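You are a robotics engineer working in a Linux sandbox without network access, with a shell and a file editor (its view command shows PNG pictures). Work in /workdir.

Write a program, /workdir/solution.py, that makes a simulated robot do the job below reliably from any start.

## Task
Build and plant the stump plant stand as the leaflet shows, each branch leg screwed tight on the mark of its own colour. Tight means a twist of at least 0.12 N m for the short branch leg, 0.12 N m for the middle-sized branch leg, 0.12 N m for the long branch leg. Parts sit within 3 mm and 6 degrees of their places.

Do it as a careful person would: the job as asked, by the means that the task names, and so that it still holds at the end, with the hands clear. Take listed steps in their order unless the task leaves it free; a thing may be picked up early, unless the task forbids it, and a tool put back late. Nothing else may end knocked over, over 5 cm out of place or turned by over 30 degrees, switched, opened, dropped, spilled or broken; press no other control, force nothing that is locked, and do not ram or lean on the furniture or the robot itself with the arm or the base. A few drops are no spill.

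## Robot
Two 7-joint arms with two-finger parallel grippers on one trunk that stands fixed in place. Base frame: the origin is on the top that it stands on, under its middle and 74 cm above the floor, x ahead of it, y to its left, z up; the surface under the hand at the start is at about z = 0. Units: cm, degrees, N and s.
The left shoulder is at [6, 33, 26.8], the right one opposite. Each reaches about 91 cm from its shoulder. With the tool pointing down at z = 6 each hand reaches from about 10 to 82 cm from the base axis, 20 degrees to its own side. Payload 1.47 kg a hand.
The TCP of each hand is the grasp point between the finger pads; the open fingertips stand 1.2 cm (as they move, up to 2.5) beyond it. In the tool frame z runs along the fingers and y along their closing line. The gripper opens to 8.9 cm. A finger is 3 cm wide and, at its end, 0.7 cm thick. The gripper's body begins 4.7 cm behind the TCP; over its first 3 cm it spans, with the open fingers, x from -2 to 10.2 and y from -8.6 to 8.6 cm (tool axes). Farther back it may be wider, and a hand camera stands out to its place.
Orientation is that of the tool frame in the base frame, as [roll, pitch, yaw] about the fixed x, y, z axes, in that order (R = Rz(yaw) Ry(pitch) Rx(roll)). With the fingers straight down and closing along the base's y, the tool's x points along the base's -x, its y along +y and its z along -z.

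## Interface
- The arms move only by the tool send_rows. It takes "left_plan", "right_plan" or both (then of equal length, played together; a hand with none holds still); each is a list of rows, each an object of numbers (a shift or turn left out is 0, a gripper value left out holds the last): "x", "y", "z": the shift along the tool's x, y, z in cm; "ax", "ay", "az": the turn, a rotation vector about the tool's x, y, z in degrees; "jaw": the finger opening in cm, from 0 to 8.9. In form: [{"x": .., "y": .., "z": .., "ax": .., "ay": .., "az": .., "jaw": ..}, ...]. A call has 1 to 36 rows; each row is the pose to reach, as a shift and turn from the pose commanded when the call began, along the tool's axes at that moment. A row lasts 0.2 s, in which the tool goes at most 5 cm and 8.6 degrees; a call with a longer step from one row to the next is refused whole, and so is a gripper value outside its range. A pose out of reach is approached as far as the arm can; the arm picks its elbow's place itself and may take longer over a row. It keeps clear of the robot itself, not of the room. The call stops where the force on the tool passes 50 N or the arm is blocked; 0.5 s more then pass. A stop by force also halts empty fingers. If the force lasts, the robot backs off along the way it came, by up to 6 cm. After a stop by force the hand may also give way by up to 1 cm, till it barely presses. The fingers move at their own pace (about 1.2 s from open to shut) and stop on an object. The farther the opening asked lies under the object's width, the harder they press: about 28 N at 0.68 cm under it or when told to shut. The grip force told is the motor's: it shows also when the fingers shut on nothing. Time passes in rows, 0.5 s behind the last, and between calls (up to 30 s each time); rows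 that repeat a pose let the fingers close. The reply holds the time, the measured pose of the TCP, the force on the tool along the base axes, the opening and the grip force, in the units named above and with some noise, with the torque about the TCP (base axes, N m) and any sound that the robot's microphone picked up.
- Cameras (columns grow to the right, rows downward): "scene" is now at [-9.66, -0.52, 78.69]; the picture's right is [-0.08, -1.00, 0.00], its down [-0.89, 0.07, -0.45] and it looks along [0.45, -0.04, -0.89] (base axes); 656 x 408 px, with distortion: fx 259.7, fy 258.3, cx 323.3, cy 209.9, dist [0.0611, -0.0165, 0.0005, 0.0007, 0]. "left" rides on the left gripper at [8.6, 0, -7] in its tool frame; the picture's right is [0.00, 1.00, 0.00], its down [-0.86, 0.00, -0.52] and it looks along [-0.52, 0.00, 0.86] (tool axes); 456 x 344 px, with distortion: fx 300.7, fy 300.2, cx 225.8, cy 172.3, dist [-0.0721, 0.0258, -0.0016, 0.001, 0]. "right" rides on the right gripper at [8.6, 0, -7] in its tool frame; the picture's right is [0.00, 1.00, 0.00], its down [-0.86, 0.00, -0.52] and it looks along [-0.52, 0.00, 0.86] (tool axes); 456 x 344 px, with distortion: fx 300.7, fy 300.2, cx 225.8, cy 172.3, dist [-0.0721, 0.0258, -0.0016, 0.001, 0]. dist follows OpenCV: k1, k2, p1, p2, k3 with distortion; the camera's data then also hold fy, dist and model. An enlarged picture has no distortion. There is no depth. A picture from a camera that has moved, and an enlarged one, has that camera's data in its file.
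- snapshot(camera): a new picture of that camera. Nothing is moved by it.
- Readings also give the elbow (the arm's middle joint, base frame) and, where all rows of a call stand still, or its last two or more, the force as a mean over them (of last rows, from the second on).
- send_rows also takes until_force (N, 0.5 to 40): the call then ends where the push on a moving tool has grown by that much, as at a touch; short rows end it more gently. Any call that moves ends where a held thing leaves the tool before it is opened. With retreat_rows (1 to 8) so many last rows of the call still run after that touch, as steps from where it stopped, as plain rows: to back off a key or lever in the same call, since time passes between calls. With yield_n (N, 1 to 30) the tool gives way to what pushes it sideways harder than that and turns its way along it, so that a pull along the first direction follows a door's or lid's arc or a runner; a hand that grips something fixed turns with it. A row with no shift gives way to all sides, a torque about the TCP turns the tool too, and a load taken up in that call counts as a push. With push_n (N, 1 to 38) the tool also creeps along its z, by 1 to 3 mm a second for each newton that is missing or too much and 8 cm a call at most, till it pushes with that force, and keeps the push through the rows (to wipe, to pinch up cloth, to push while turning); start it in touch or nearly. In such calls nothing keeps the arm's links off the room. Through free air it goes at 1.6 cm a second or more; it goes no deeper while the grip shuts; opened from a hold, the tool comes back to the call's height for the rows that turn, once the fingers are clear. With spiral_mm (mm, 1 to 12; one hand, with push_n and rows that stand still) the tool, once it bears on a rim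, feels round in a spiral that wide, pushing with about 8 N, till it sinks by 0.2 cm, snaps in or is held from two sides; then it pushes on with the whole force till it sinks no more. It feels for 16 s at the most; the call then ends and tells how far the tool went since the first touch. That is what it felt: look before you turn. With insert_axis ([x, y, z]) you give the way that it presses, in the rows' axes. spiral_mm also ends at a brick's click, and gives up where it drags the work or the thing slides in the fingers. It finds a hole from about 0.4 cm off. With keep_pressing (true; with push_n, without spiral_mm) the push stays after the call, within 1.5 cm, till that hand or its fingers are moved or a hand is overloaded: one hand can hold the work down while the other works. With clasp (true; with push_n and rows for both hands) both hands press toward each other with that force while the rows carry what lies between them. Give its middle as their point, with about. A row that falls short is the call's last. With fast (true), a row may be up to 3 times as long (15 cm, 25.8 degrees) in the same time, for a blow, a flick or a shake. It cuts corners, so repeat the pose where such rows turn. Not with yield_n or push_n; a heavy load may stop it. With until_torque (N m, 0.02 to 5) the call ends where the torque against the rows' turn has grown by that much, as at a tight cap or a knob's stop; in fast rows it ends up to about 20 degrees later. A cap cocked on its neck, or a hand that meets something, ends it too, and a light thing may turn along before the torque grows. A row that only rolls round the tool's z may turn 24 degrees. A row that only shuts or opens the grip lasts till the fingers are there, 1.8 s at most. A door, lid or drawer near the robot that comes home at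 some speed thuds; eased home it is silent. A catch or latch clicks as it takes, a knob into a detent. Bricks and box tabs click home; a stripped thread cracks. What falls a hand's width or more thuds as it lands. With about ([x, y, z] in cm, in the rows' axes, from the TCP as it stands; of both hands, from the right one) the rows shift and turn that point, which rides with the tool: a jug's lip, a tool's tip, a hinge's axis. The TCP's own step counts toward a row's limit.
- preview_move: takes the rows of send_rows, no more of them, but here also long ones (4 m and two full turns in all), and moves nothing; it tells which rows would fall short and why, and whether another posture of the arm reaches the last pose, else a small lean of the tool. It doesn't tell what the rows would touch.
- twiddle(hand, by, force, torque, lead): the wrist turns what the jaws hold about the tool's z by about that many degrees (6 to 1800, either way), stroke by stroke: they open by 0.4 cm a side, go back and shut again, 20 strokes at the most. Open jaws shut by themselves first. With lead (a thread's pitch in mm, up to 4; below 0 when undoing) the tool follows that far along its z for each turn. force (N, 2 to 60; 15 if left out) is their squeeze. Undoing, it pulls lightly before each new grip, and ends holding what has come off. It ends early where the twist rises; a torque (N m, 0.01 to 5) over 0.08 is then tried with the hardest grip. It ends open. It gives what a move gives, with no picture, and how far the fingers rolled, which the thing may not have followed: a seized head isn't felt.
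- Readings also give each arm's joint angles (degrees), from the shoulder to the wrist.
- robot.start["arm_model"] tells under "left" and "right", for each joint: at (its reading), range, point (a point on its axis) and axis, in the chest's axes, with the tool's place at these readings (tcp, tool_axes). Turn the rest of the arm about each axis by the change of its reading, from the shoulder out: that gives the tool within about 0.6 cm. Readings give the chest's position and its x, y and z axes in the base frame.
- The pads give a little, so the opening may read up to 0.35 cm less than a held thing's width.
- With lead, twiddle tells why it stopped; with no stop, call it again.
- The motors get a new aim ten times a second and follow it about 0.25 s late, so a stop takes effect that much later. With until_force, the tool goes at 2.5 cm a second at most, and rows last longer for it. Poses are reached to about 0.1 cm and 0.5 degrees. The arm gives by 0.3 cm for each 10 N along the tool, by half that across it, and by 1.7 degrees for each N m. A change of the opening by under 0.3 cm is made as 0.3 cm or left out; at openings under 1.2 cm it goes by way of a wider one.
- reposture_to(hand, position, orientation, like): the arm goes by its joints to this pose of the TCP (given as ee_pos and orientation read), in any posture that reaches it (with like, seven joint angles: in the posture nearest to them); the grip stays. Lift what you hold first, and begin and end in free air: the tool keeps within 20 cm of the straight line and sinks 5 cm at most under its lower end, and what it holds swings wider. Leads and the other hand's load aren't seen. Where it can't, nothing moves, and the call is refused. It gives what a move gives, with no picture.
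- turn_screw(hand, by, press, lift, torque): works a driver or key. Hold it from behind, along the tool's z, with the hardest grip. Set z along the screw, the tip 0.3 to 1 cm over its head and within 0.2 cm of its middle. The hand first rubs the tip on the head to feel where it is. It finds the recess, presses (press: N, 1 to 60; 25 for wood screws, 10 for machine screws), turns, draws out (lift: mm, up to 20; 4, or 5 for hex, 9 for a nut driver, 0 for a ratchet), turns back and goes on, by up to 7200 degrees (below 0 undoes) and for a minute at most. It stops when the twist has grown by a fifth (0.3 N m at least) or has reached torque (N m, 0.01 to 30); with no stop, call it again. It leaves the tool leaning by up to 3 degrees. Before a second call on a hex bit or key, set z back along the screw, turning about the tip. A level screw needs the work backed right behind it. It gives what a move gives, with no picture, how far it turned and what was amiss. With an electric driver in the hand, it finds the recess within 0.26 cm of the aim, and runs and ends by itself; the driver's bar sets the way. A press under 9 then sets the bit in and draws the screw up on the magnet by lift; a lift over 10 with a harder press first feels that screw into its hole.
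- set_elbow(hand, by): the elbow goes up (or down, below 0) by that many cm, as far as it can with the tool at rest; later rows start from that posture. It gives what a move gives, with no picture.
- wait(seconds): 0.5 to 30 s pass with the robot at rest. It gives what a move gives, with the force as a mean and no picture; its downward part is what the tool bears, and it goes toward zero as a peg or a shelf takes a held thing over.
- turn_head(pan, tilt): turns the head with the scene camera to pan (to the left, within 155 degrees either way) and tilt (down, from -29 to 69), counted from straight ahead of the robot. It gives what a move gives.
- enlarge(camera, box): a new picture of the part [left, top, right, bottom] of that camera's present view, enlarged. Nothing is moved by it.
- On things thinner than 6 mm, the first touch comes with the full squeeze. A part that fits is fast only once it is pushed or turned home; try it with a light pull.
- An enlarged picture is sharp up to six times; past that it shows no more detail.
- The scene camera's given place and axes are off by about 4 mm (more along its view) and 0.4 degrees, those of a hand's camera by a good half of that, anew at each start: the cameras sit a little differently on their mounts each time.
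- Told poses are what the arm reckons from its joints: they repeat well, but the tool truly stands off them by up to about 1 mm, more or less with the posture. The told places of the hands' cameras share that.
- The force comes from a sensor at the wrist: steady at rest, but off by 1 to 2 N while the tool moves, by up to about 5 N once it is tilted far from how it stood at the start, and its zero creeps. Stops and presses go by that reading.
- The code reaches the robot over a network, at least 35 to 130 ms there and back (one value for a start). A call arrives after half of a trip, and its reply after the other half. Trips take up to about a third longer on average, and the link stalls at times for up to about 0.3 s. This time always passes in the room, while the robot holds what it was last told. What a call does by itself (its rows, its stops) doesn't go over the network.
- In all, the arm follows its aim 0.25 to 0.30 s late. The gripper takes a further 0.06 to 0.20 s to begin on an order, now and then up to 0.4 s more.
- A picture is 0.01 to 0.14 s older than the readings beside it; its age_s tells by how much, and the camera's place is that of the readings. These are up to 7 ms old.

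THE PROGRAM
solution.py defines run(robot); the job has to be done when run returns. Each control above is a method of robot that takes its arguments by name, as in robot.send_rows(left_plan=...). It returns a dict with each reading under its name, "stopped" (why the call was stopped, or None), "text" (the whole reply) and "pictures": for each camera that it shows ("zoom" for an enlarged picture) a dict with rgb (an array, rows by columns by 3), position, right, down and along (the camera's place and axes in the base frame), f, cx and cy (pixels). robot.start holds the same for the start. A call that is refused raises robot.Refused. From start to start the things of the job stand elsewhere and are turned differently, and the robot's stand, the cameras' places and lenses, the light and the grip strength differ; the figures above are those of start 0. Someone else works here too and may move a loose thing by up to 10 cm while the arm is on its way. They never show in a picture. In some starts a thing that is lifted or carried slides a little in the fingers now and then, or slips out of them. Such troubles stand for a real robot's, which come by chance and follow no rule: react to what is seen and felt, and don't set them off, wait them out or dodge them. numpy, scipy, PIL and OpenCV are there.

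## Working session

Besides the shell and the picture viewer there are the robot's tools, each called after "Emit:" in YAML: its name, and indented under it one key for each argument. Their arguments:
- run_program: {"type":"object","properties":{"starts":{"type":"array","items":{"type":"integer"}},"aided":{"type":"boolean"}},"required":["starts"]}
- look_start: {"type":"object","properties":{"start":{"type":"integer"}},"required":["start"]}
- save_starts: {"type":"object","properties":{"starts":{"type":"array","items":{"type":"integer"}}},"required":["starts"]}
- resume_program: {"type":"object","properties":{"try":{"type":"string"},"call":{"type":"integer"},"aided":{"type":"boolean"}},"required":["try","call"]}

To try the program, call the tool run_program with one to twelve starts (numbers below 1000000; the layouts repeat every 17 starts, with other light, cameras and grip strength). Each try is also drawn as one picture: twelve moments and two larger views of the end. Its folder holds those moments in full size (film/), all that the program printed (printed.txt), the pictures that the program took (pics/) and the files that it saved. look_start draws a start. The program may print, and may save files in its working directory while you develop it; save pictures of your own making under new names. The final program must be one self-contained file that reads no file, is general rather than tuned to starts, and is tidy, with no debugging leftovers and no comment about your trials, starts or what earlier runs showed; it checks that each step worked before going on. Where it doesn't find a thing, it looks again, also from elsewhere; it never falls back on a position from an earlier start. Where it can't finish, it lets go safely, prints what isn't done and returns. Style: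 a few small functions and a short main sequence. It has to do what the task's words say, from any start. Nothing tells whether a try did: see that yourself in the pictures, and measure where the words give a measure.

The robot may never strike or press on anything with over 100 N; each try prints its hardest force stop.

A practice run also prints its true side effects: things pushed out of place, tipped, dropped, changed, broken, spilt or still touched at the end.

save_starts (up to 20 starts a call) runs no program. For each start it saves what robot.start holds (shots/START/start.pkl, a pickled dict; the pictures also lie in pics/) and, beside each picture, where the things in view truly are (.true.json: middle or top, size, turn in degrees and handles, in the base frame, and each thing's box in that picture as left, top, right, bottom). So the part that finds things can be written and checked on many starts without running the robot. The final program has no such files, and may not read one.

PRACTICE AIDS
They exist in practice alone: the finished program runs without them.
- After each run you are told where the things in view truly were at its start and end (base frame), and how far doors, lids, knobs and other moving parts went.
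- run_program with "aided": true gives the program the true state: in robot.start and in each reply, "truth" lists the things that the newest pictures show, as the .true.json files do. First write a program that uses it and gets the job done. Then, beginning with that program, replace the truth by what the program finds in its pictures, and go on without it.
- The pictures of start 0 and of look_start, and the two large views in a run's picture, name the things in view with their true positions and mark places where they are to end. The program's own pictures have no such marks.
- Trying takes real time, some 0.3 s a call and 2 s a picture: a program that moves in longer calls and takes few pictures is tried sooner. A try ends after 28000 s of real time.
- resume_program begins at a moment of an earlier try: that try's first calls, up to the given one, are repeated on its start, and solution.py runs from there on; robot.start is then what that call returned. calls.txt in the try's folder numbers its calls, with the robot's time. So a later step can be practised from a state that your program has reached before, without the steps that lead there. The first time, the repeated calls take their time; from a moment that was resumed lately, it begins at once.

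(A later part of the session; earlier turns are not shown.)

Emit:
run_program:
  starts: [17,18,19,20,21,22,23,24,25,26,27,32]
  aided: true

```text
start 17: the program ran to its end; ended at 2638 s after 1499 calls; force stops 0; side effects: none; picture: runs/020_start17/film.png
truly, at the start (base frame, cm): stump foot middle [30.9, -17.6, 2.9], turned 38.0 degrees; log slice middle [13.6, 9.3, 1.0], turned 37.0 degrees; pot saucer middle [42.2, -27.9, 0.8], turned -34.0 degrees; orange thumb pot middle [65.6, -31.0, 2.1], turned 32.0 degrees; log slice middle [6.8, -10.2, 1.0], turned 103.0 degrees; pot saucer middle [50.2, -36.5, 0.8], turned -17.0 degrees; blue thumb pot middle [53.6, -28.2, 2.1], turned -59.0 degrees; barrel cactus middle [41.9, -44.9, 3.2], turned -132.0 degrees; log slice middle [21.5, -2.3, 1.0], turned 143.0 degrees; pot saucer middle [69.4, -16.0, 0.8], turned -72.0 degrees; yellow thumb pot middle [61.6, -39.6, 2.1], turned 119.0 degrees; column cactus middle [50.7, -46.3, 4.0], turned 58.0 degrees; short branch leg middle [24.6, 2.6, 1.1], turned -139.0 degrees; middle-sized branch leg middle [21.8, 14.7, 1.1], turned -20.0 degrees; long branch leg middle [25.7, 9.7, 5.9], turned -39.0 degrees; plant stand leaflet middle [52.5, 6.3, 13.3], turned -43.0 degrees
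truly, at the end (base frame, cm): stump foot middle [30.9, -17.4, 2.9], turned 38.0 degrees; log slice middle [32.8, -12.8, 11.6], turned -24.0 degrees; pot saucer middle [34.0, -21.3, 10.4], turned -102.0 degrees; orange thumb pot middle [34.1, -21.3, 12.2], turned 85.0 degrees; rosette succulent middle [34.0, -21.2, 13.6], turned -125.0 degrees; log slice middle [26.0, -18.1, 14.2], turned 97.0 degrees; pot saucer middle [26.0, -18.0, 15.6], turned 37.0 degrees; blue thumb pot middle [32.8, -12.6, 14.8], turned -160.0 degrees; barrel cactus middle [32.8, -12.5, 16.5], turned 87.0 degrees; log slice middle [34.0, -21.4, 9.0], turned -141.0 degrees; pot saucer middle [32.9, -12.8, 13.0], turned -3.0 degrees; yellow thumb pot middle [26.0, -18.0, 17.4], turned 158.0 degrees; column cactus middle [26.0, -18.0, 19.9], turned 111.0 degrees; long branch leg middle [25.9, -18.1, 9.7], turned -15.0 degrees
696 Setback: the middle leg keeps getting away.
1142 Setback: the middle leg keeps getting away.
1684 Setback: the saucer does not sit in its place.
1921 Setback: stopped (right hand): the arm was blocked (arm near the robot's body); the commanded pose is now the 
2215 Setback: the blue pot does not sit in its place.
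2526 Setback: no hand can get at the blue pot.
2638 The stand is built and planted.
real 3474 cpu 681

start 18: the program ran to its end; ended at 1404 s after 951 calls; force stops 0; side effects: none; picture: runs/020_start18/film.png
truly, at the start (base frame, cm): stump foot middle [35.4, -17.3, 2.9], turned -22.0 degrees; log slice middle [27.9, 2.8, 1.0], turned -10.0 degrees; pot saucer middle [46.7, -1.2, 0.8], turned 66.0 degrees; orange thumb pot middle [56.5, -31.3, 2.1], turned -128.0 degrees; rosette succulent middle [54.5, -24.0, 2.9], turned 57.0 degrees; log slice middle [8.3, -19.6, 1.0], turned 111.0 degrees; pot saucer middle [65.0, -23.4, 0.8], turned 174.0 degrees; blue thumb pot middle [53.8, -52.3, 2.1], turned -86.0 degrees; barrel cactus middle [48.1, -32.5, 3.2], turned 165.0 degrees; log slice middle [15.8, 13.1, 1.0], turned 69.0 degrees; pot saucer middle [76.5, -31.9, 0.8], turned -138.0 degrees; yellow thumb pot middle [66.4, -38.2, 2.1], turned -78.0 degrees; column cactus middle [57.8, -15.3, 4.0], turned -28.0 degrees; short branch leg middle [40.3, 3.6, 2.3], turned -143.0 degrees; middle-sized branch leg middle [37.7, 16.0, 1.1], turned -152.0 degrees; long branch leg middle [31.0, 14.2, 5.9], turned -45.0 degrees
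truly, at the end (base frame, cm): stump foot middle [35.1, -17.0, 2.9], turned -25.0 degrees; log slice middle [33.0, -21.5, 9.0], turned -25.0 degrees; pot saucer middle [33.1, -21.5, 10.4], turned 113.0 degrees; orange thumb pot middle [33.0, -21.4, 12.2], turned -17.0 degrees; rosette succulent middle [33.0, -21.3, 13.6], turned 63.0 degrees; log slice middle [40.1, -16.5, 11.6], turned 95.0 degrees; pot saucer middle [40.2, -16.4, 13.0], turned -105.0 degrees; blue thumb pot middle [40.2, -16.3, 14.8], turned -5.0 degrees; barrel cactus middle [40.2, -16.3, 16.5], turned -175.0 degrees; log slice middle [32.2, -12.9, 14.2], turned 36.0 degrees; pot saucer middle [32.2, -12.9, 15.6], turned -176.0 degrees; yellow thumb pot middle [32.2, -12.8, 17.4], turned -42.0 degrees; column cactus middle [32.1, -12.7, 19.9], turned -8.0 degrees; short branch leg middle [33.0, -21.5, 7.1], turned 96.0 degrees; middle-sized branch leg middle [40.1, -16.5, 8.4], turned -58.0 degrees; long branch leg middle [32.2, -12.9, 9.7], turned -169.0 degrees
406 Setback: the short leg keeps getting away.
941 Setback: the slice did not find its seat.
1018 Setback: the slice did not find its seat.
1404 The stand is built and planted.
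real 2023 cpu 175

start 19: the program ran to its end; ended at 2222 s after 1313 calls; force stops 0; side effects: none; picture: runs/020_start19/film.png
truly, at the start (base frame, cm): stump foot middle [28.1, -27.1, 2.9], turned -129.0 degrees; log slice middle [10.0, -21.2, 1.0], turned -138.0 degrees; pot saucer middle [39.3, -13.8, 0.8], turned -44.0 degrees; orange thumb pot middle [49.2, -26.2, 2.1], turned 116.0 degrees; rosette succulent middle [51.9, -53.3, 2.9], turned 3.0 degrees; log slice middle [3.0, -11.3, 1.0], turned 38.0 degrees; pot saucer middle [44.5, -34.2, 0.8], turned -79.0 degrees; blue thumb pot middle [47.7, -16.5, 2.1], turned 50.0 degrees; barrel cactus middle [29.5, -47.7, 3.2], turned -11.0 degrees; log slice middle [22.7, -3.9, 1.0], turned -9.0 degrees; pot saucer middle [52.6, -41.5, 0.8], turned -130.0 degrees; yellow thumb pot middle [64.6, -27.5, 2.1], turned -10.0 degrees; column cactus middle [75.1, -31.2, 4.0], turned -153.0 degrees; short branch leg middle [36.7, -7.2, 1.1], turned 142.0 degrees; middle-sized branch leg middle [13.3, 10.3, 1.1], turned -150.0 degrees; long branch leg middle [24.8, 7.5, 5.9], turned -42.0 degrees
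truly, at the end (base frame, cm): stump foot middle [28.0, -27.2, 2.9], turned -129.0 degrees; log slice middle [32.7, -25.4, 14.2], turned 112.0 degrees; pot saucer middle [24.0, -24.1, 10.4], turned -114.0 degrees; orange thumb pot middle [24.0, -24.1, 12.2], turned 155.0 degrees; rosette succulent middle [23.9, -24.1, 13.6], turned 56.0 degrees; log slice middle [27.3, -32.2, 11.6], turned 171.0 degrees; pot saucer middle [27.3, -32.2, 13.0], turned 62.0 degrees; blue thumb pot middle [27.3, -32.2, 14.8], turned -3.0 degrees; barrel cactus middle [27.4, -32.2, 16.5], turned 26.0 degrees; log slice middle [24.1, -24.1, 9.0], turned -129.0 degrees; pot saucer middle [32.6, -25.3, 15.6], turned -3.0 degrees; yellow thumb pot middle [32.7, -25.3, 17.4], turned -3.0 degrees; column cactus middle [32.7, -25.3, 19.9], turned -131.0 degrees; short branch leg middle [24.2, -24.1, 7.1], turned -128.0 degrees; middle-sized branch leg middle [27.3, -32.2, 8.4], turned -142.0 degrees; long branch leg middle [32.7, -25.4, 9.7], turned -93.0 degrees
384 Setback: the fingers met something on the way to the middle leg.
454 Setback: the fingers met something on the way to the middle leg.
527 Setback: the fingers met something on the way to the middle leg.
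612 Setback: the fingers met something on the way to the middle leg.
682 Setback: the fingers met something on the way to the middle leg.
753 Setback: the fingers met something on the way to the middle leg.
873 Setback: the fingers met something on the way to the middle leg.
947 Setback: the fingers met something on the way to the middle leg.
2221 The stand is built and planted.
real 3005 cpu 600

start 20: the program ran to its end; ended at 1128 s after 707 calls; force stops 0; side effects: none; picture: runs/020_start20/film.png
truly, at the start (base frame, cm): stump foot middle [37.0, -22.6, 2.9], turned 34.0 degrees; log slice middle [25.7, -7.4, 1.0], turned 36.0 degrees; pot saucer middle [66.4, -27.3, 0.8], turned -98.0 degrees; orange thumb pot middle [79.2, -27.9, 2.1], turned -45.0 degrees; rosette succulent middle [60.4, -21.8, 2.9], turned -22.0 degrees; log slice middle [16.9, 0.8, 1.0], turned -39.0 degrees; pot saucer middle [56.3, -28.9, 0.8], turned 123.0 degrees; blue thumb pot middle [46.1, -7.5, 2.1], turned -169.0 degrees; barrel cactus middle [73.2, -35.3, 3.2], turned -159.0 degrees; log slice middle [25.0, 7.7, 1.0], turned -74.0 degrees; pot saucer middle [52.6, -45.7, 0.8], turned 155.0 degrees; yellow thumb pot middle [78.3, -18.2, 2.1], turned 24.0 degrees; column cactus middle [55.7, -10.6, 4.0], turned 174.0 degrees; short branch leg middle [40.3, 3.6, 2.3], turned -174.0 degrees; middle-sized branch leg middle [35.4, 19.6, 1.1], turned -172.0 degrees; long branch leg middle [31.0, 14.2, 5.9], turned -45.0 degrees
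truly, at the end (base frame, cm): stump foot middle [36.9, -22.7, 2.9], turned 34.0 degrees; log slice middle [32.0, -23.1, 14.2], turned -88.0 degrees; pot saucer middle [39.2, -18.2, 13.0], turned -106.0 degrees; orange thumb pot middle [39.7, -26.9, 12.2], turned -42.0 degrees; rosette succulent middle [39.7, -26.9, 13.6], turned -35.0 degrees; log slice middle [39.8, -26.9, 9.0], turned -146.0 degrees; pot saucer middle [39.8, -26.9, 10.4], turned 98.0 degrees; blue thumb pot middle [39.2, -18.3, 14.8], turned 135.0 degrees; barrel cactus middle [39.2, -18.3, 16.5], turned -139.0 degrees; log slice middle [39.1, -18.2, 11.6], turned -24.0 degrees; pot saucer middle [31.9, -23.2, 15.6], turned 129.0 degrees; yellow thumb pot middle [32.0, -23.3, 17.4], turned 118.0 degrees; column cactus middle [31.9, -23.3, 19.9], turned 163.0 degrees; short branch leg middle [39.8, -26.9, 7.1], turned 37.0 degrees; middle-sized branch leg middle [39.1, -18.2, 8.4], turned -168.0 degrees; long branch leg middle [32.0, -23.1, 9.7], turned -79.0 degrees
78 Setback: no hand can get at the short leg.
86 Setback: no hand can get at the short leg.
86 Setback: no hand can get at the short leg.
1127 The stand is built and planted.
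real 1719 cpu 174

start 21: the program ran to its end; ended at 1294 s after 827 calls; force stops 0; side effects: none; picture: runs/020_start21/film.png
truly, at the start (base frame, cm): stump foot middle [44.4, -1.5, 2.9], turned 0.0 degrees; log slice middle [27.7, -1.4, 1.0], turned 27.0 degrees; pot saucer middle [50.0, -15.2, 0.8], turned 12.0 degrees; orange thumb pot middle [78.2, 6.1, 2.1], turned -8.0 degrees; rosette succulent middle [57.8, 11.8, 2.9], turned -173.0 degrees; log slice middle [11.3, -9.0, 1.0], turned -43.0 degrees; pot saucer middle [71.6, -6.2, 0.8], turned -18.0 degrees; blue thumb pot middle [64.9, 16.1, 2.1], turned -30.0 degrees; barrel cactus middle [74.7, 25.6, 3.2], turned -18.0 degrees; log slice middle [8.7, 20.1, 1.0], turned -95.0 degrees; pot saucer middle [80.0, -10.4, 0.8], turned -23.0 degrees; yellow thumb pot middle [59.1, -2.5, 2.1], turned -2.0 degrees; column cactus middle [65.7, 7.0, 4.0], turned -171.0 degrees; short branch leg middle [15.6, 10.9, 1.1], turned 120.0 degrees; middle-sized branch leg middle [43.5, 10.3, 1.1], turned -45.0 degrees; long branch leg middle [23.8, 14.4, 5.9], turned -4.0 degrees
truly, at the end (base frame, cm): stump foot middle [44.3, -1.4, 2.9], turned -1.0 degrees; log slice middle [40.0, 1.2, 14.2], turned 60.0 degrees; pot saucer middle [44.2, -6.5, 10.4], turned -64.0 degrees; orange thumb pot middle [44.3, -6.4, 12.2], turned 26.0 degrees; rosette succulent middle [44.3, -6.5, 13.6], turned 171.0 degrees; log slice middle [44.3, -6.4, 9.0], turned 0.0 degrees; pot saucer middle [48.8, 1.0, 13.0], turned -64.0 degrees; blue thumb pot middle [48.9, 1.0, 14.8], turned -47.0 degrees; barrel cactus middle [48.8, 1.0, 16.5], turned -49.0 degrees; log slice middle [48.7, 1.0, 11.6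], turned 119.0 degrees; pot saucer middle [40.1, 1.2, 15.6], turned 36.0 degrees; yellow thumb pot middle [40.2, 1.2, 17.4], turned -18.0 degrees; column cactus middle [40.2, 1.2, 19.9], turned 173.0 degrees; middle-sized branch leg middle [48.7, 1.0, 8.4], turned 100.0 degrees; long branch leg middle [40.0, 1.1, 9.7], turned -5.0 degrees
788 Setback: the stand is not where it was.
1294 The stand is built and planted.
real 1784 cpu 156

start 22: the program ran to its end; ended at 1560 s after 959 calls; force stops 0; side effects: none; picture: runs/020_start22/film.png
truly, at the start (base frame, cm): stump foot middle [27.3, -11.8, 2.9], turned -93.0 degrees; log slice middle [34.8, 5.1, 1.0], turned 6.0 degrees; pot saucer middle [27.7, -28.9, 0.8], turned 15.0 degrees; orange thumb pot middle [54.8, -41.6, 2.1], turned 70.0 degrees; rosette succulent middle [42.4, -15.5, 2.9], turned -64.0 degrees; log slice middle [22.9, 22.5, 1.0], turned 17.0 degrees; pot saucer middle [24.8, -39.8, 0.8], turned -132.0 degrees; blue thumb pot middle [46.2, -43.4, 2.1], turned 159.0 degrees; log slice middle [34.6, 19.0, 1.0], turned -40.0 degrees; pot saucer middle [37.7, -31.0, 0.8], turned -78.0 degrees; yellow thumb pot middle [43.6, -23.0, 2.1], turned 123.0 degrees; column cactus middle [41.6, -5.2, 4.0], turned 16.0 degrees; short branch leg middle [32.6, 27.1, 1.1], turned 172.0 degrees; middle-sized branch leg middle [21.0, 13.8, 1.1], turned -154.0 degrees; long branch leg middle [45.6, 23.7, 5.9], turned -86.0 degrees; plant stand leaflet middle [61.6, -6.8, 13.3], turned -90.0 degrees
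truly, at the end (base frame, cm): stump foot middle [27.3, -11.8, 2.9], turned -93.0 degrees; log slice middle [30.1, -7.6, 14.2], turned -35.0 degrees; pot saucer middle [30.0, -7.7, 15.6], turned -79.0 degrees; orange thumb pot middle [22.4, -11.5, 12.2], turned 82.0 degrees; rosette succulent middle [22.4, -11.6, 13.6], turned -37.0 degrees; log slice middle [29.5, -16.3, 11.6], turned -154.0 degrees; pot saucer middle [22.2, -11.5, 10.4], turned 14.0 degrees; blue thumb pot middle [29.5, -16.3, 14.8], turned 169.0 degrees; barrel cactus middle [29.6, -16.2, 16.5], turned -171.0 degrees; log slice middle [22.3, -11.5, 9.0], turned -93.0 degrees; pot saucer middle [29.6, -16.2, 13.0], turned -52.0 degrees; yellow thumb pot middle [30.1, -7.6, 17.4], turned 165.0 degrees; column cactus middle [30.2, -7.5, 19.9], turned 28.0 degrees; middle-sized branch leg middle [29.5, -16.3, 8.4], turned 156.0 degrees; long branch leg middle [30.0, -7.6, 9.7], turned -87.0 degrees
296 Setback: the fingers missed the middle leg.
1082 Setback: the left arm has no clear way.
1226 Setback: the left arm has no clear way.
1282 Setback: the fingers missed the barrel cactus.
1332 Setback: the fingers missed the barrel cactus.
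1360 Setback: no hand can get at the barrel cactus.
1409 Setback: the fingers missed the barrel cactus.
1560 The stand is built and planted.
real 2091 cpu 242

start 23: the program ran to its end; ended at 1082 s after 678 calls; force stops 0; side effects: none; picture: runs/020_start23/film.png
truly, at the start (base frame, cm): stump foot middle [26.0, -36.2, 2.9], turned -89.0 degrees; log slice middle [16.9, -17.6, 1.0], turned 71.0 degrees; pot saucer middle [53.9, -62.2, 0.8], turned -51.0 degrees; orange thumb pot middle [37.1, -60.0, 2.1], turned -134.0 degrees; rosette succulent middle [44.6, -49.1, 2.9], turned 119.0 degrees; log slice middle [21.2, 1.3, 1.0], turned 67.0 degrees; pot saucer middle [22.6, -62.8, 0.8], turned -89.0 degrees; blue thumb pot middle [16.7, -54.1, 2.1], turned 3.0 degrees; barrel cactus middle [41.0, -40.5, 3.2], turned 78.0 degrees; log slice middle [36.0, -13.4, 1.0], turned -84.0 degrees; pot saucer middle [32.7, -70.6, 0.8], turned 90.0 degrees; yellow thumb pot middle [5.8, -51.0, 2.1], turned 73.0 degrees; column cactus middle [45.7, -30.7, 4.0], turned -96.0 degrees; short branch leg middle [27.4, -16.5, 1.1], turned 84.0 degrees; middle-sized branch leg middle [39.2, -4.9, 1.1], turned -166.0 degrees; long branch leg middle [46.9, -6.7, 5.9], turned -89.0 degrees
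truly, at the end (base frame, cm): stump foot middle [26.0, -36.2, 2.9], turned -89.0 degrees; log slice middle [28.4, -31.9, 14.2], turned -35.0 degrees; pot saucer middle [28.6, -40.6, 13.0], turned -126.0 degrees; orange thumb pot middle [21.0, -36.4, 12.2], turned -58.0 degrees; rosette succulent middle [21.0, -36.3, 13.6], turned 119.0 degrees; log slice middle [28.6, -40.5, 11.6], turned -151.0 degrees; pot saucer middle [28.5, -31.9, 15.6], turned 77.0 degrees; blue thumb pot middle [28.7, -40.7, 14.8], turned 93.0 degrees; barrel cactus middle [28.7, -40.6, 16.5], turned 64.0 degrees; log slice middle [21.0, -36.3, 9.0], turned -88.0 degrees; pot saucer middle [21.0, -36.4, 10.4], turned 60.0 degrees; yellow thumb pot middle [28.6, -31.9, 17.4], turned -92.0 degrees; column cactus middle [28.6, -31.8, 19.9], turned -96.0 degrees; middle-sized branch leg middle [28.5, -40.5, 8.4], turned -75.0 degrees; long branch leg middle [28.4, -31.9, 9.7], turned 167.0 degrees
353 Setback: the middle leg slipped out of the fingers.
1082 The stand is built and planted.
real 1620 cpu 104

start 24: the program ran to its end; ended at 895 s after 575 calls; force stops 0; side effects: none; picture: runs/020_start24/film.png
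truly, at the start (base frame, cm): stump foot middle [27.9, -21.1, 2.9], turned -132.0 degrees; log slice middle [18.0, -5.8, 1.0], turned -25.0 degrees; pot saucer middle [41.3, -48.6, 0.8], turned -2.0 degrees; orange thumb pot middle [67.1, -16.5, 2.1], turned -158.0 degrees; rosette succulent middle [74.9, -22.3, 2.9], turned 1.0 degrees; log slice middle [16.3, 10.0, 1.0], turned 140.0 degrees; pot saucer middle [62.9, -34.1, 0.8], turned -113.0 degrees; blue thumb pot middle [34.5, -39.0, 2.1], turned -30.0 degrees; barrel cactus middle [49.0, -17.0, 3.2], turned 148.0 degrees; log slice middle [8.7, -16.0, 1.0], turned -56.0 degrees; pot saucer middle [44.3, -34.2, 0.8], turned -94.0 degrees; yellow thumb pot middle [56.7, -27.1, 2.1], turned 89.0 degrees; column cactus middle [53.3, -37.8, 4.0], turned -113.0 degrees; short branch leg middle [41.0, -11.1, 1.1], turned 71.0 degrees; middle-sized branch leg middle [36.9, -0.5, 1.1], turned 163.0 degrees; long branch leg middle [23.1, 16.6, 5.9], turned -44.0 degrees
truly, at the end (base frame, cm): stump foot middle [27.8, -21.3, 2.9], turned -132.0 degrees; log slice middle [24.2, -17.9, 9.0], turned 48.0 degrees; pot saucer middle [32.7, -19.8, 15.6], turned -14.0 degrees; orange thumb pot middle [24.2, -17.7, 12.2], turned -154.0 degrees; rosette succulent middle [24.3, -17.7, 13.6], turned 33.0 degrees; log slice middle [26.8, -26.2, 11.6], turned 167.0 degrees; pot saucer middle [26.8, -26.1, 13.0], turned -125.0 degrees; blue thumb pot middle [26.8, -26.1, 14.8], turned -43.0 degrees; barrel cactus middle [26.9, -26.1, 16.5], turned 150.0 degrees; log slice middle [32.6, -19.8, 14.2], turned -72.0 degrees; pot saucer middle [24.2, -17.8, 10.4], turned -76.0 degrees; yellow thumb pot middle [32.7, -19.8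, 17.4], turned 107.0 degrees; column cactus middle [32.7, -19.9, 19.9], turned -82.0 degrees; short branch leg middle [24.2, -17.9, 7.1], turned 63.0 degrees; middle-sized branch leg middle [26.8, -26.2, 8.4], turned -128.0 degrees; long branch leg middle [32.6, -19.8, 9.7], turned -100.0 degrees
894 The stand is built and planted.
real 1288 cpu 82

start 25: the program ran to its end; ended at 1766 s after 1130 calls; force stops 0; side effects: none; picture: runs/020_start25/film.png
truly, at the start (base frame, cm): stump foot middle [38.1, 3.7, 2.9], turned -176.0 degrees; log slice middle [58.1, 4.5, 1.0], turned -148.0 degrees; pot saucer middle [4.3, 15.9, 0.8], turned 178.0 degrees; orange thumb pot middle [16.6, 14.6, 2.1], turned 85.0 degrees; rosette succulent middle [39.0, -10.8, 2.9], turned -91.0 degrees; log slice middle [74.7, 1.8, 1.0], turned -70.0 degrees; pot saucer middle [3.7, -18.8, 0.8], turned 96.0 degrees; blue thumb pot middle [18.7, -3.6, 2.1], turned 141.0 degrees; barrel cactus middle [32.4, -12.4, 3.2], turned -68.0 degrees; log slice middle [71.3, -22.5, 1.0], turned 150.0 degrees; pot saucer middle [11.9, -12.7, 0.8], turned 94.0 degrees; yellow thumb pot middle [10.1, 6.3, 2.1], turned -12.0 degrees; column cactus middle [10.9, -22.4, 4.0], turned -90.0 degrees; short branch leg middle [56.7, -11.9, 1.1], turned 169.0 degrees; middle-sized branch leg middle [21.4, -18.7, 1.1], turned 81.0 degrees; long branch leg middle [61.0, -17.1, 5.9], turned -177.0 degrees
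truly, at the end (base frame, cm): stump foot middle [38.0, 3.8, 2.9], turned -175.0 degrees; log slice middle [42.5, 1.6, 14.2], turned -113.0 degrees; pot saucer middle [42.4, 1.6, 15.6], turned 48.0 degrees; orange thumb pot middle [37.7, 8.8, 12.2], turned -31.0 degrees; rosette succulent middle [39.0, -10.8, 2.9], turned -91.0 degrees; log slice middle [33.9, 1.0, 11.6], turned -55.0 degrees; pot saucer middle [34.0, 1.0, 13.0], turned 60.0 degrees; blue thumb pot middle [34.2, 1.0, 14.8], turned 104.0 degrees; barrel cactus middle [32.4, -12.4, 3.2], turned -68.0 degrees; log slice middle [37.6, 8.8, 9.0], turned -174.0 degrees; pot saucer middle [37.7, 8.8, 10.4], turned 53.0 degrees; yellow thumb pot middle [10.1, 6.3, 2.1], turned -12.0 degrees; column cactus middle [10.9, -22.4, 4.0], turned -90.0 degrees; short branch leg middle [37.6, 8.8, 7.1], turned 155.0 degrees; middle-sized branch leg middle [33.9, 0.9, 8.4], turned -35.0 degrees; long branch leg middle [42.5, 1.6, 9.7], turned -142.0 degrees
545 Setback: the fingers missed the slice.
592 Setback: the slice does not sit in its place.
780 Setback: the stand is not where it was.
941 Setback: the orange pot does not sit in its place.
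995 Setback: the blue pot does not sit in its place.
1026 Setback: the blue pot does not sit in its place.
1055 Setback: the blue pot does not sit in its place.
1090 Setback: the blue pot does not sit in its place.
1766 Not done: the blue pot over the yellow mark, the yellow pot over the blue mark, the rosette over the red mark,
real 2401 cpu 210

start 26: the program ran to its end; ended at 1169 s after 758 calls; force stops 0; side effects: none; picture: runs/020_start26/film.png
truly, at the start (base frame, cm): stump foot middle [35.9, -20.8, 2.9], turned -53.0 degrees; log slice middle [20.0, -14.1, 1.0], turned 47.0 degrees; pot saucer middle [44.5, -37.1, 0.8], turned -53.0 degrees; orange thumb pot middle [55.2, -13.2, 2.1], turned -145.0 degrees; rosette succulent middle [52.5, -33.5, 2.9], turned -11.0 degrees; log slice middle [10.3, -8.5, 1.0], turned 85.0 degrees; pot saucer middle [47.8, -9.0, 0.8], turned 86.0 degrees; blue thumb pot middle [78.6, -24.8, 2.1], turned -22.0 degrees; barrel cactus middle [53.5, -41.9, 3.2], turned 54.0 degrees; log slice middle [39.4, 27.9, 1.0], turned 159.0 degrees; pot saucer middle [68.9, -33.6, 0.8], turned -34.0 degrees; yellow thumb pot middle [57.5, -25.5, 2.1], turned -172.0 degrees; column cactus middle [59.8, -39.1, 4.0], turned -129.0 degrees; short branch leg middle [11.6, 2.2, 1.1], turned -20.0 degrees; middle-sized branch leg middle [17.8, 8.7, 1.1], turned -119.0 degrees; long branch leg middle [33.2, 5.8, 5.9], turned -46.0 degrees
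truly, at the end (base frame, cm): stump foot middle [35.9, -20.8, 2.9], turned -54.0 degrees; log slice middle [35.3, -15.8, 14.2], turned 6.0 degrees; pot saucer middle [40.6, -22.8, 13.0], turned -15.0 degrees; orange thumb pot middle [32.0, -23.7, 12.2], turned -125.0 degrees; rosette succulent middle [32.0, -23.8, 13.6], turned 9.0 degrees; log slice middle [31.9, -23.7, 9.0], turned 126.0 degrees; pot saucer middle [35.4, -15.8, 15.6], turned 148.0 degrees; blue thumb pot middle [40.6, -22.8, 14.8], turned -29.0 degrees; barrel cactus middle [40.5, -22.8, 16.5], turned 75.0 degrees; log slice middle [40.5, -22.8, 11.6], turned 66.0 degrees; pot saucer middle [31.9, -23.7, 10.4], turned -69.0 degrees; yellow thumb pot middle [35.6, -15.8, 17.4], turned -151.0 degrees; column cactus middle [35.6, -15.9, 19.9], turned -93.0 degrees; middle-sized branch leg middle [40.5, -22.8, 8.4], turned -34.0 degrees; long branch leg middle [35.3, -15.8, 9.7], turned -74.0 degrees
108 Setback: the middle leg slipped out of the fingers.
177 Setback: the left arm has no clear way.
452 Setback: no hand can get at the long leg.
667 Setback: the slice did not find its seat.
857 Setback: the fingers missed the saucer.
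1007 Setback: the blue pot does not sit in its place.
1169 The stand is built and planted.
real 1757 cpu 141

start 27: the program ran to its end; ended at 479 s after 440 calls; force stops 0; side effects: none; picture: runs/020_start27/film.png
truly, at the start (base frame, cm): stump foot middle [39.5, -7.2, 2.9], turned -93.0 degrees; log slice middle [58.3, 13.5, 1.0], turned -135.0 degrees; pot saucer middle [73.8, -7.8, 0.8], turned -174.0 degrees; orange thumb pot middle [74.3, 30.3, 2.1], turned -19.0 degrees; rosette succulent middle [55.9, 1.8, 2.9], turned -46.0 degrees; log slice middle [7.8, 11.9, 1.0], turned 163.0 degrees; pot saucer middle [67.2, 1.2, 0.8], turned 112.0 degrees; blue thumb pot middle [60.6, -10.2, 2.1], turned 9.0 degrees; barrel cactus middle [80.4, -3.0, 3.2], turned 80.0 degrees; log slice middle [21.0, -16.7, 1.0], turned -100.0 degrees; pot saucer middle [70.3, 9.9, 0.8], turned 70.0 degrees; yellow thumb pot middle [79.3, 4.7, 2.1], turned 109.0 degrees; column cactus middle [68.4, 17.9, 4.0], turned -170.0 degrees; short branch leg middle [17.3, 2.2, 1.1], turned 82.0 degrees; middle-sized branch leg middle [30.0, 15.5, 2.3], turned -23.0 degrees; long branch leg middle [24.4, 17.5, 5.9], turned 4.0 degrees
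truly, at the end (base frame, cm): stump foot middle [39.4, -7.2, 2.9], turned -92.0 degrees; log slice middle [58.3, 13.5, 1.0], turned -135.0 degrees; pot saucer middle [73.8, -7.8, 0.8], turned -174.0 degrees; orange thumb pot middle [74.3, 30.3, 2.1], turned -19.0 degrees; rosette succulent middle [55.9, 1.8, 2.9], turned -46.0 degrees; log slice middle [7.8, 11.9, 1.0], turned 163.0 degrees; pot saucer middle [67.2, 1.2, 0.8], turned 112.0 degrees; blue thumb pot middle [60.6, -10.2, 2.1], turned 9.0 degrees; barrel cactus middle [80.4, -3.0, 3.2], turned 80.0 degrees; log slice middle [21.0, -16.7, 1.0], turned -100.0 degrees; pot saucer middle [70.3, 9.9, 0.8], turned 70.0 degrees; yellow thumb pot middle [79.3, 4.7, 2.1], turned 109.0 degrees; column cactus middle [68.4, 17.9, 4.0], turned -170.0 degrees; short branch leg middle [34.4, -7.1, 7.1], turned -12.0 degrees; middle-sized branch leg middle [28.5, 17.3, 2.3], turned 67.0 degrees; long branch leg middle [21.6, 6.0, 4.7], turned 19.0 degrees
272 Setback: no hand can get at the middle leg.
279 Setback: no hand can get at the middle leg.
279 Setback: no hand can get at the middle leg.
279 Setback: no hand can get at the middle leg.
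279 Setback: no hand can get at the middle leg.
279 Setback: no hand can get at the middle leg.
279 Setback: no hand can get at the middle leg.
279 Setback: no hand can get at the middle leg.
479 Not done: the middle leg over the yellow mark, the long leg over the blue mark, the slice over the red mark, t
real 1026 cpu 219

start 32: the program ran to its end; ended at 1267 s after 973 calls; force stops 0; side effects: none; picture: runs/020_start32/film.png
truly, at the start (base frame, cm): stump foot middle [26.9, -33.5, 2.9], turned -129.0 degrees; log slice middle [46.8, -28.8, 1.0], turned -85.0 degrees; pot saucer middle [47.5, -39.1, 0.8], turned -44.0 degrees; orange thumb pot middle [27.2, -58.5, 2.1], turned -151.0 degrees; rosette succulent middle [41.0, -52.6, 2.9], turned -26.0 degrees; log slice middle [6.0, -19.7, 1.0], turned -148.0 degrees; blue thumb pot middle [50.7, -62.6, 2.1], turned 52.0 degrees; log slice middle [35.9, -8.8, 1.0], turned 35.0 degrees; pot saucer middle [38.7, -60.1, 0.8], turned 106.0 degrees; yellow thumb pot middle [53.0, -72.9, 2.1], turned 132.0 degrees; column cactus middle [42.3, -72.1, 4.0], turned -137.0 degrees; short branch leg middle [26.2, -7.9, 1.1], turned -166.0 degrees; middle-sized branch leg middle [44.6, 0.7, 1.1], turned -167.0 degrees; long branch leg middle [47.0, -6.9, 5.9], turned -90.0 degrees; peg strip middle [47.0, -12.9, 1.1], turned -90.0 degrees; plant stand leaflet middle [62.4, -34.4, 13.3], turned -90.0 degrees
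truly, at the end (base frame, cm): stump foot middle [26.3, -32.7, 2.9], turned -129.0 degrees; log slice middle [25.5, -37.7, 11.6], turned -9.0 degrees; pot saucer middle [47.5, -39.1, 0.8], turned -44.0 degrees; orange thumb pot middle [27.2, -58.5, 2.1], turned -151.0 degrees; rosette succulent middle [41.0, -52.6, 2.9], turned -26.0 degrees; log slice middle [22.4, -29.6, 9.0], turned 47.0 degrees; pot saucer middle [11.2, -52.8, 0.8], turned 124.0 degrees; blue thumb pot middle [50.7, -62.6, 2.1], turned 52.0 degrees; log slice middle [30.9, -30.9, 14.2], turned -71.0 degrees; pot saucer middle [20.4, -8.2, 0.8], turned 145.0 degrees; yellow thumb pot middle [53.0, -72.9, 2.1], turned 132.0 degrees; column cactus middle [42.3, -72.1, 4.0], turned -137.0 degrees; middle-sized branch leg middle [25.5, -37.7, 8.4], turned 166.0 degrees; long branch leg middle [30.9, -30.9, 9.7], turned -45.0 degrees
303 Setback: the middle leg slipped out of the fingers.
518 Setback: the long leg does not sit in its place.
808 Setback: the saucer did not find its seat.
844 Setback: the stand is not where it was.
859 Setback: the stand is not where it was.
875 Setback: the stand is not where it was.
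891 Setback: the stand is not where it was.
907 Setback: the stand is not where it was.
1266 Not done: the slice over the red mark, the slice over the yellow mark, the saucer over the red mark, the sauce
real 1974 cpu 287
```

```bash
cd /workdir; cat dev/lg.sh; cp -r src /tmp/src_020; grep -v "route\|look \|twist_felt\|wrist_room\|locate_st" runs/020_start27/log.txt | awk '$1>150 && $1<300' | cut -c1-330 | head -50
```

```text
#!/bin/bash
# usage: lg.sh RUNDIR from to [width]
awk -v a=${2:-0} -v b=${3:-99999} '$1+0>=a && $1+0<=b' /workdir/runs/$1/log.txt | grep -v "look \|route \|twist_felt\|wrist_room\|FORCE.*\[6\.\|FORCE.*\[-6\." | cut -c1-${4:-150}
 215.2 ## The short leg is tight.
 215.2 pick_up long leg 0.66 [23,19] right cost 1.7 tilt -0 w 3.7
 220.1  lose strip 0.34 [30,19] review
 220.1  scrutinise -> long leg 0.45 [25,17] err [0.28, -0.88, -1.25] lean 0/0
 236.9 pick_up -> w 2.2
 239.2 load moved [0.03, 0.01, -0.1] 5.78 w 2.2 err [0.44, -0.85, -1.09] lean 6/0
 248.9 touch_down -> -0.92 off [0.03, -0.09] [0.1, 0.1, 0.2]
 251.2 release -> long leg 0.60 [22,6] z-0.9 tilt 6
 251.2 pick_up middle leg 0.52 [31,15] L90 right cost 6.7 tilt 33 w 3.7
 264.6  scrutinise -> middle leg 0.46 [28,17] L90 err [-1.8, 1.2, -1.15] lean 90/90 dyaw 89.4
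 264.6  admit strip 0.53 [30,18] 
 272.3 peer -> missing []
 272.3 ## Setback: no hand can get at the middle leg.
 279.8 survey -> slice 0.80 [8,12] | slice 0.79 [58,13] | slice 0.77 [21,-17] | orange pot 0.60 [75,29] | blue pot 0.83 [61,-10] | yellow pot 0.87 [79,4] | rosette 0.51 [56,2] | barrel 0.71 [81,-4] | column 0.64 [69,17] | saucer 0.70 [67,1] | saucer 0.77 [70,10] | saucer 0.73 [74,-8] | long leg 0.78 [22,6] | middle leg 0.69 [31,
 279.8 inspect
 279.8 ## Setback: no hand can get at the middle leg.
 279.8 survey -> slice 0.80 [8,12] | slice 0.79 [58,13] | slice 0.77 [21,-17] | orange pot 0.60 [75,29] | blue pot 0.83 [61,-10] | yellow pot 0.80 [79,4] | rosette 0.51 [56,2] | barrel 0.69 [81,-4] | column 0.56 [69,17] | saucer 0.70 [67,1] | saucer 0.77 [70,10] | saucer 0.73 [74,-8] | long leg 0.78 [22,6] | middle leg 0.66 [31,
 279.8 inspect
 279.8 shove middle leg 0.66 [31,15] L90
 279.8 ## Setback: no hand can get at the middle leg.
 279.8 survey -> slice 0.80 [8,12] | slice 0.79 [58,13] | slice 0.77 [21,-17] | orange pot 0.60 [75,29] | blue pot 0.83 [61,-10] | yellow pot 0.89 [79,4] | rosette 0.51 [56,2] | barrel 0.65 [81,-4] | column 0.59 [69,17] | saucer 0.70 [67,1] | saucer 0.77 [70,10] | saucer 0.73 [74,-8] | long leg 0.78 [22,6] | middle leg 0.63 [31,
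 279.8 inspect
 279.8 ## Setback: no hand can get at the middle leg.
 279.8 survey -> slice 0.80 [8,12] | slice 0.79 [58,13] | slice 0.77 [21,-17] | orange pot 0.60 [75,29] | blue pot 0.83 [61,-10] | yellow pot 0.90 [79,4] | rosette 0.51 [56,2] | barrel 0.66 [81,-4] | column 0.57 [69,17] | saucer 0.70 [67,1] | saucer 0.77 [70,10] | saucer 0.73 [74,-8] | long leg 0.78 [22,6] | middle leg 0.65 [31,
 279.8 inspect
 279.8 ## Setback: no hand can get at the middle leg.
 279.8 survey -> slice 0.80 [8,12] | slice 0.79 [58,13] | slice 0.77 [21,-17] | orange pot 0.60 [75,29] | blue pot 0.83 [61,-10] | yellow pot 0.89 [79,4] | rosette 0.51 [56,2] | barrel 0.72 [81,-4] | column 0.57 [69,17] | saucer 0.70 [67,1] | saucer 0.77 [70,10] | saucer 0.73 [74,-8] | long leg 0.78 [22,6] | middle leg 0.66 [31,
 279.8 inspect
 279.8 shove middle leg 0.66 [31,15] L90
 279.8 ## Setback: no hand can get at the middle leg.
 279.8 survey -> slice 0.80 [8,12] | slice 0.79 [58,13] | slice 0.77 [21,-17] | orange pot 0.60 [75,29] | blue pot 0.83 [61,-10] | yellow pot 0.82 [79,4] | rosette 0.51 [56,2] | barrel 0.69 [81,-4] | column 0.58 [69,17] | saucer 0.70 [67,1] | saucer 0.77 [70,10] | saucer 0.73 [74,-8] | long leg 0.78 [22,6] | middle leg 0.66 [31,
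 279.8 inspect
 279.8 ## Setback: no hand can get at the middle leg.
 279.8 survey -> slice 0.80 [8,12] | slice 0.79 [58,13] | slice 0.77 [21,-17] | orange pot 0.60 [75,29] | blue pot 0.83 [61,-10] | yellow pot 0.89 [79,4] | rosette 0.51 [56,2] | barrel 0.70 [81,-4] | column 0.59 [69,17] | saucer 0.70 [67,1] | saucer 0.77 [70,10] | saucer 0.73 [74,-8] | long leg 0.78 [22,6] | middle leg 0.69 [31,
 279.8 inspect
 279.8 ## Setback: no hand can get at the middle leg.
 279.8 survey -> slice 0.80 [8,12] | slice 0.79 [58,13] | slice 0.77 [21,-17] | orange pot 0.60 [75,29] | blue pot 0.83 [61,-10] | yellow pot 0.85 [79,4] | rosette 0.51 [56,2] | barrel 0.70 [81,-4] | column 0.60 [69,17] | saucer 0.70 [67,1] | saucer 0.77 [70,10] | saucer 0.73 [74,-8] | long leg 0.78 [22,6] | middle leg 0.66 [31,
 279.8 inspect
 279.8 shove middle leg 0.66 [31,15] L90
 279.8 ## Setback: no hand can get at the middle leg.
 279.8 survey -> slice 0.80 [8,12] | slice 0.79 [58,13] | slice 0.77 [21,-17] | orange pot 0.60 [75,29] | blue pot 0.83 [61,-10] | yellow pot 0.90 [79,4] | rosette 0.51 [56,2] | barrel 0.70 [81,-4] | column 0.59 [69,17] | saucer 0.70 [67,1] | saucer 0.77 [70,10] | saucer 0.73 [74,-8] | long leg 0.78 [22,6] | middle leg 0.67 [31,
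 279.8 inspect
 279.8 ## Setback: no hand can get at the middle leg.
 279.8 survey -> slice 0.80 [8,12] | slice 0.79 [58,13] | slice 0.77 [21,-17] | orange pot 0.60 [75,29] | blue pot 0.83 [61,-10] | yellow pot 0.92 [79,4] | rosette 0.51 [56,2] | barrel 0.70 [81,-4] | column 0.57 [69,17] | saucer 0.70 [67,1] | saucer 0.77 [70,10] | saucer 0.73 [74,-8] | long leg 0.78 [22,6] | middle leg 0.65 [31,
 279.8 inspect
 279.8 ## Setback: no hand can get at the middle leg.
 279.8 survey -> slice 0.80 [8,12] | slice 0.79 [58,13] | slice 0.77 [21,-17] | orange pot 0.60 [75,29] | blue pot 0.83 [61,-10] | yellow pot 0.91 [79,4] | rosette 0.51 [56,2] | barrel 0.66 [81,-4] | column 0.57 [69,17] | saucer 0.70 [67,1] | saucer 0.77 [70,10] | saucer 0.73 [74,-8] | long leg 0.78 [22,6] | middle leg 0.66 [31,
 279.8 inspect
 279.8 shove middle leg 0.66 [31,15] L90
 279.8 ## Setback: no hand can get at the middle leg.
```

View /workdir/runs/020_start27/film.png

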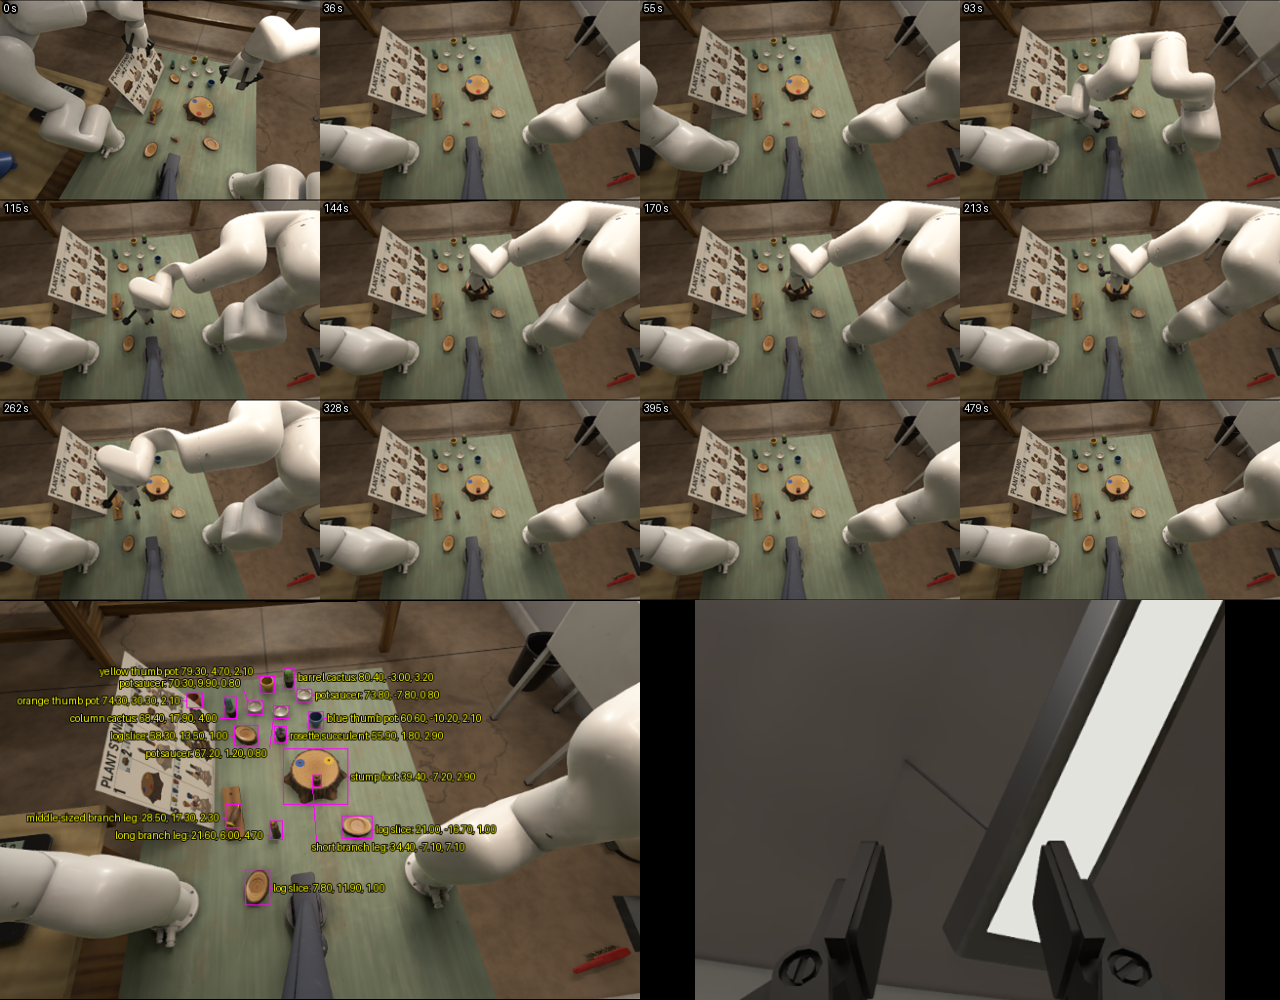

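```bash
cd /workdir; cat dev/view.py; grep "look " runs/020_start27/log.txt | awk '$1<280' | awk '{printf "%s:%s:%s ",$1,$3,$4}'; grep -n "strip" runs/020_start27/log.txt | awk '$2<270' | grep -o "^[0-9]*: *[0-9.]* *[a-z]*\|strip [^|]*" | paste -s | cut -c1-900
```

```text
exec(open('/workdir/dev/lib.py').read())
# view.py RUN mode k... ; mode o=overlay r=raw p=paint
st,L=load_run(sys.argv[1]); ims=[]
for k in sys.argv[3:]:
    r=L[int(k)]; c,P,d=restore(st,r); th=c.scene.things()+[h.held.at(h.pose@h.held.pose) for h in c.hands if h.held]
    th=[t for t in th if placed(inv(P.pose),t.middle())[2]>3]
    for m in sys.argv[2]:
        im={'r':lambda:d['rgb'].copy(),'o':lambda:overlay(P,th,d['rgb']),'p':lambda:paint(P)}[m](); im=cv2.resize(im,(456,344)) if len(sys.argv)>4 else im
        cv2.putText(im,'%s %s'%(k,r['by']),(3,12),0,.45,(255,255,0)); ims.append(im)
mosaic(ims,min(len(ims),3))
10.9:0:scene 13.5:1:scene 15.4:2:scene 15.4:3:scene 31.7:4:right 41.3:5:left 44.1:6:left 49.0:7:left 50.5:8:left 60.9:9:right 62.5:10:right 65.1:11:right 70.0:12:right 87.1:13:right 101.2:14:right 113.7:15:right 123.9:16:right 135.9:17:right 137.8:18:right 220.1:19:right 239.2:20:right 264.6:21:right 272.3:22:right 279.8:23:scene 279.8:24:scene 279.8:25:scene 279.8:26:scene 279.8:27:scene 279.8:28:scene 279.8:29:scene 279.8:30:scene 279.8:31:scene 279.8:32:scene 279.8:33:scene 279.8:34:scene 279.8:35:scene 279.8:36:scene 279.8:37:scene 279.8:38:scene 279.8:39:scene 279.8:40:scene 279.8:41:scene 279.8:42:scene 279.8:43:scene 279.8:44:scene 279.8:45:scene 279.8:46:scene 279.8:47:scene 279.8:48:scene 279.8:49:scene 279.8:50:scene 279.8:51:scene 7:  15.4 survey	10:  31.7  admit	strip 0.34 [30,19] 	102: 220.1  lose	strip 0.34 [30,19] review	114: 264.6  admit	strip 0.53 [30,18] 
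```

```bash
cd /workdir; python3 dev/view.py 020_start27 rop 4 19 21
```

```text
(no output)
```

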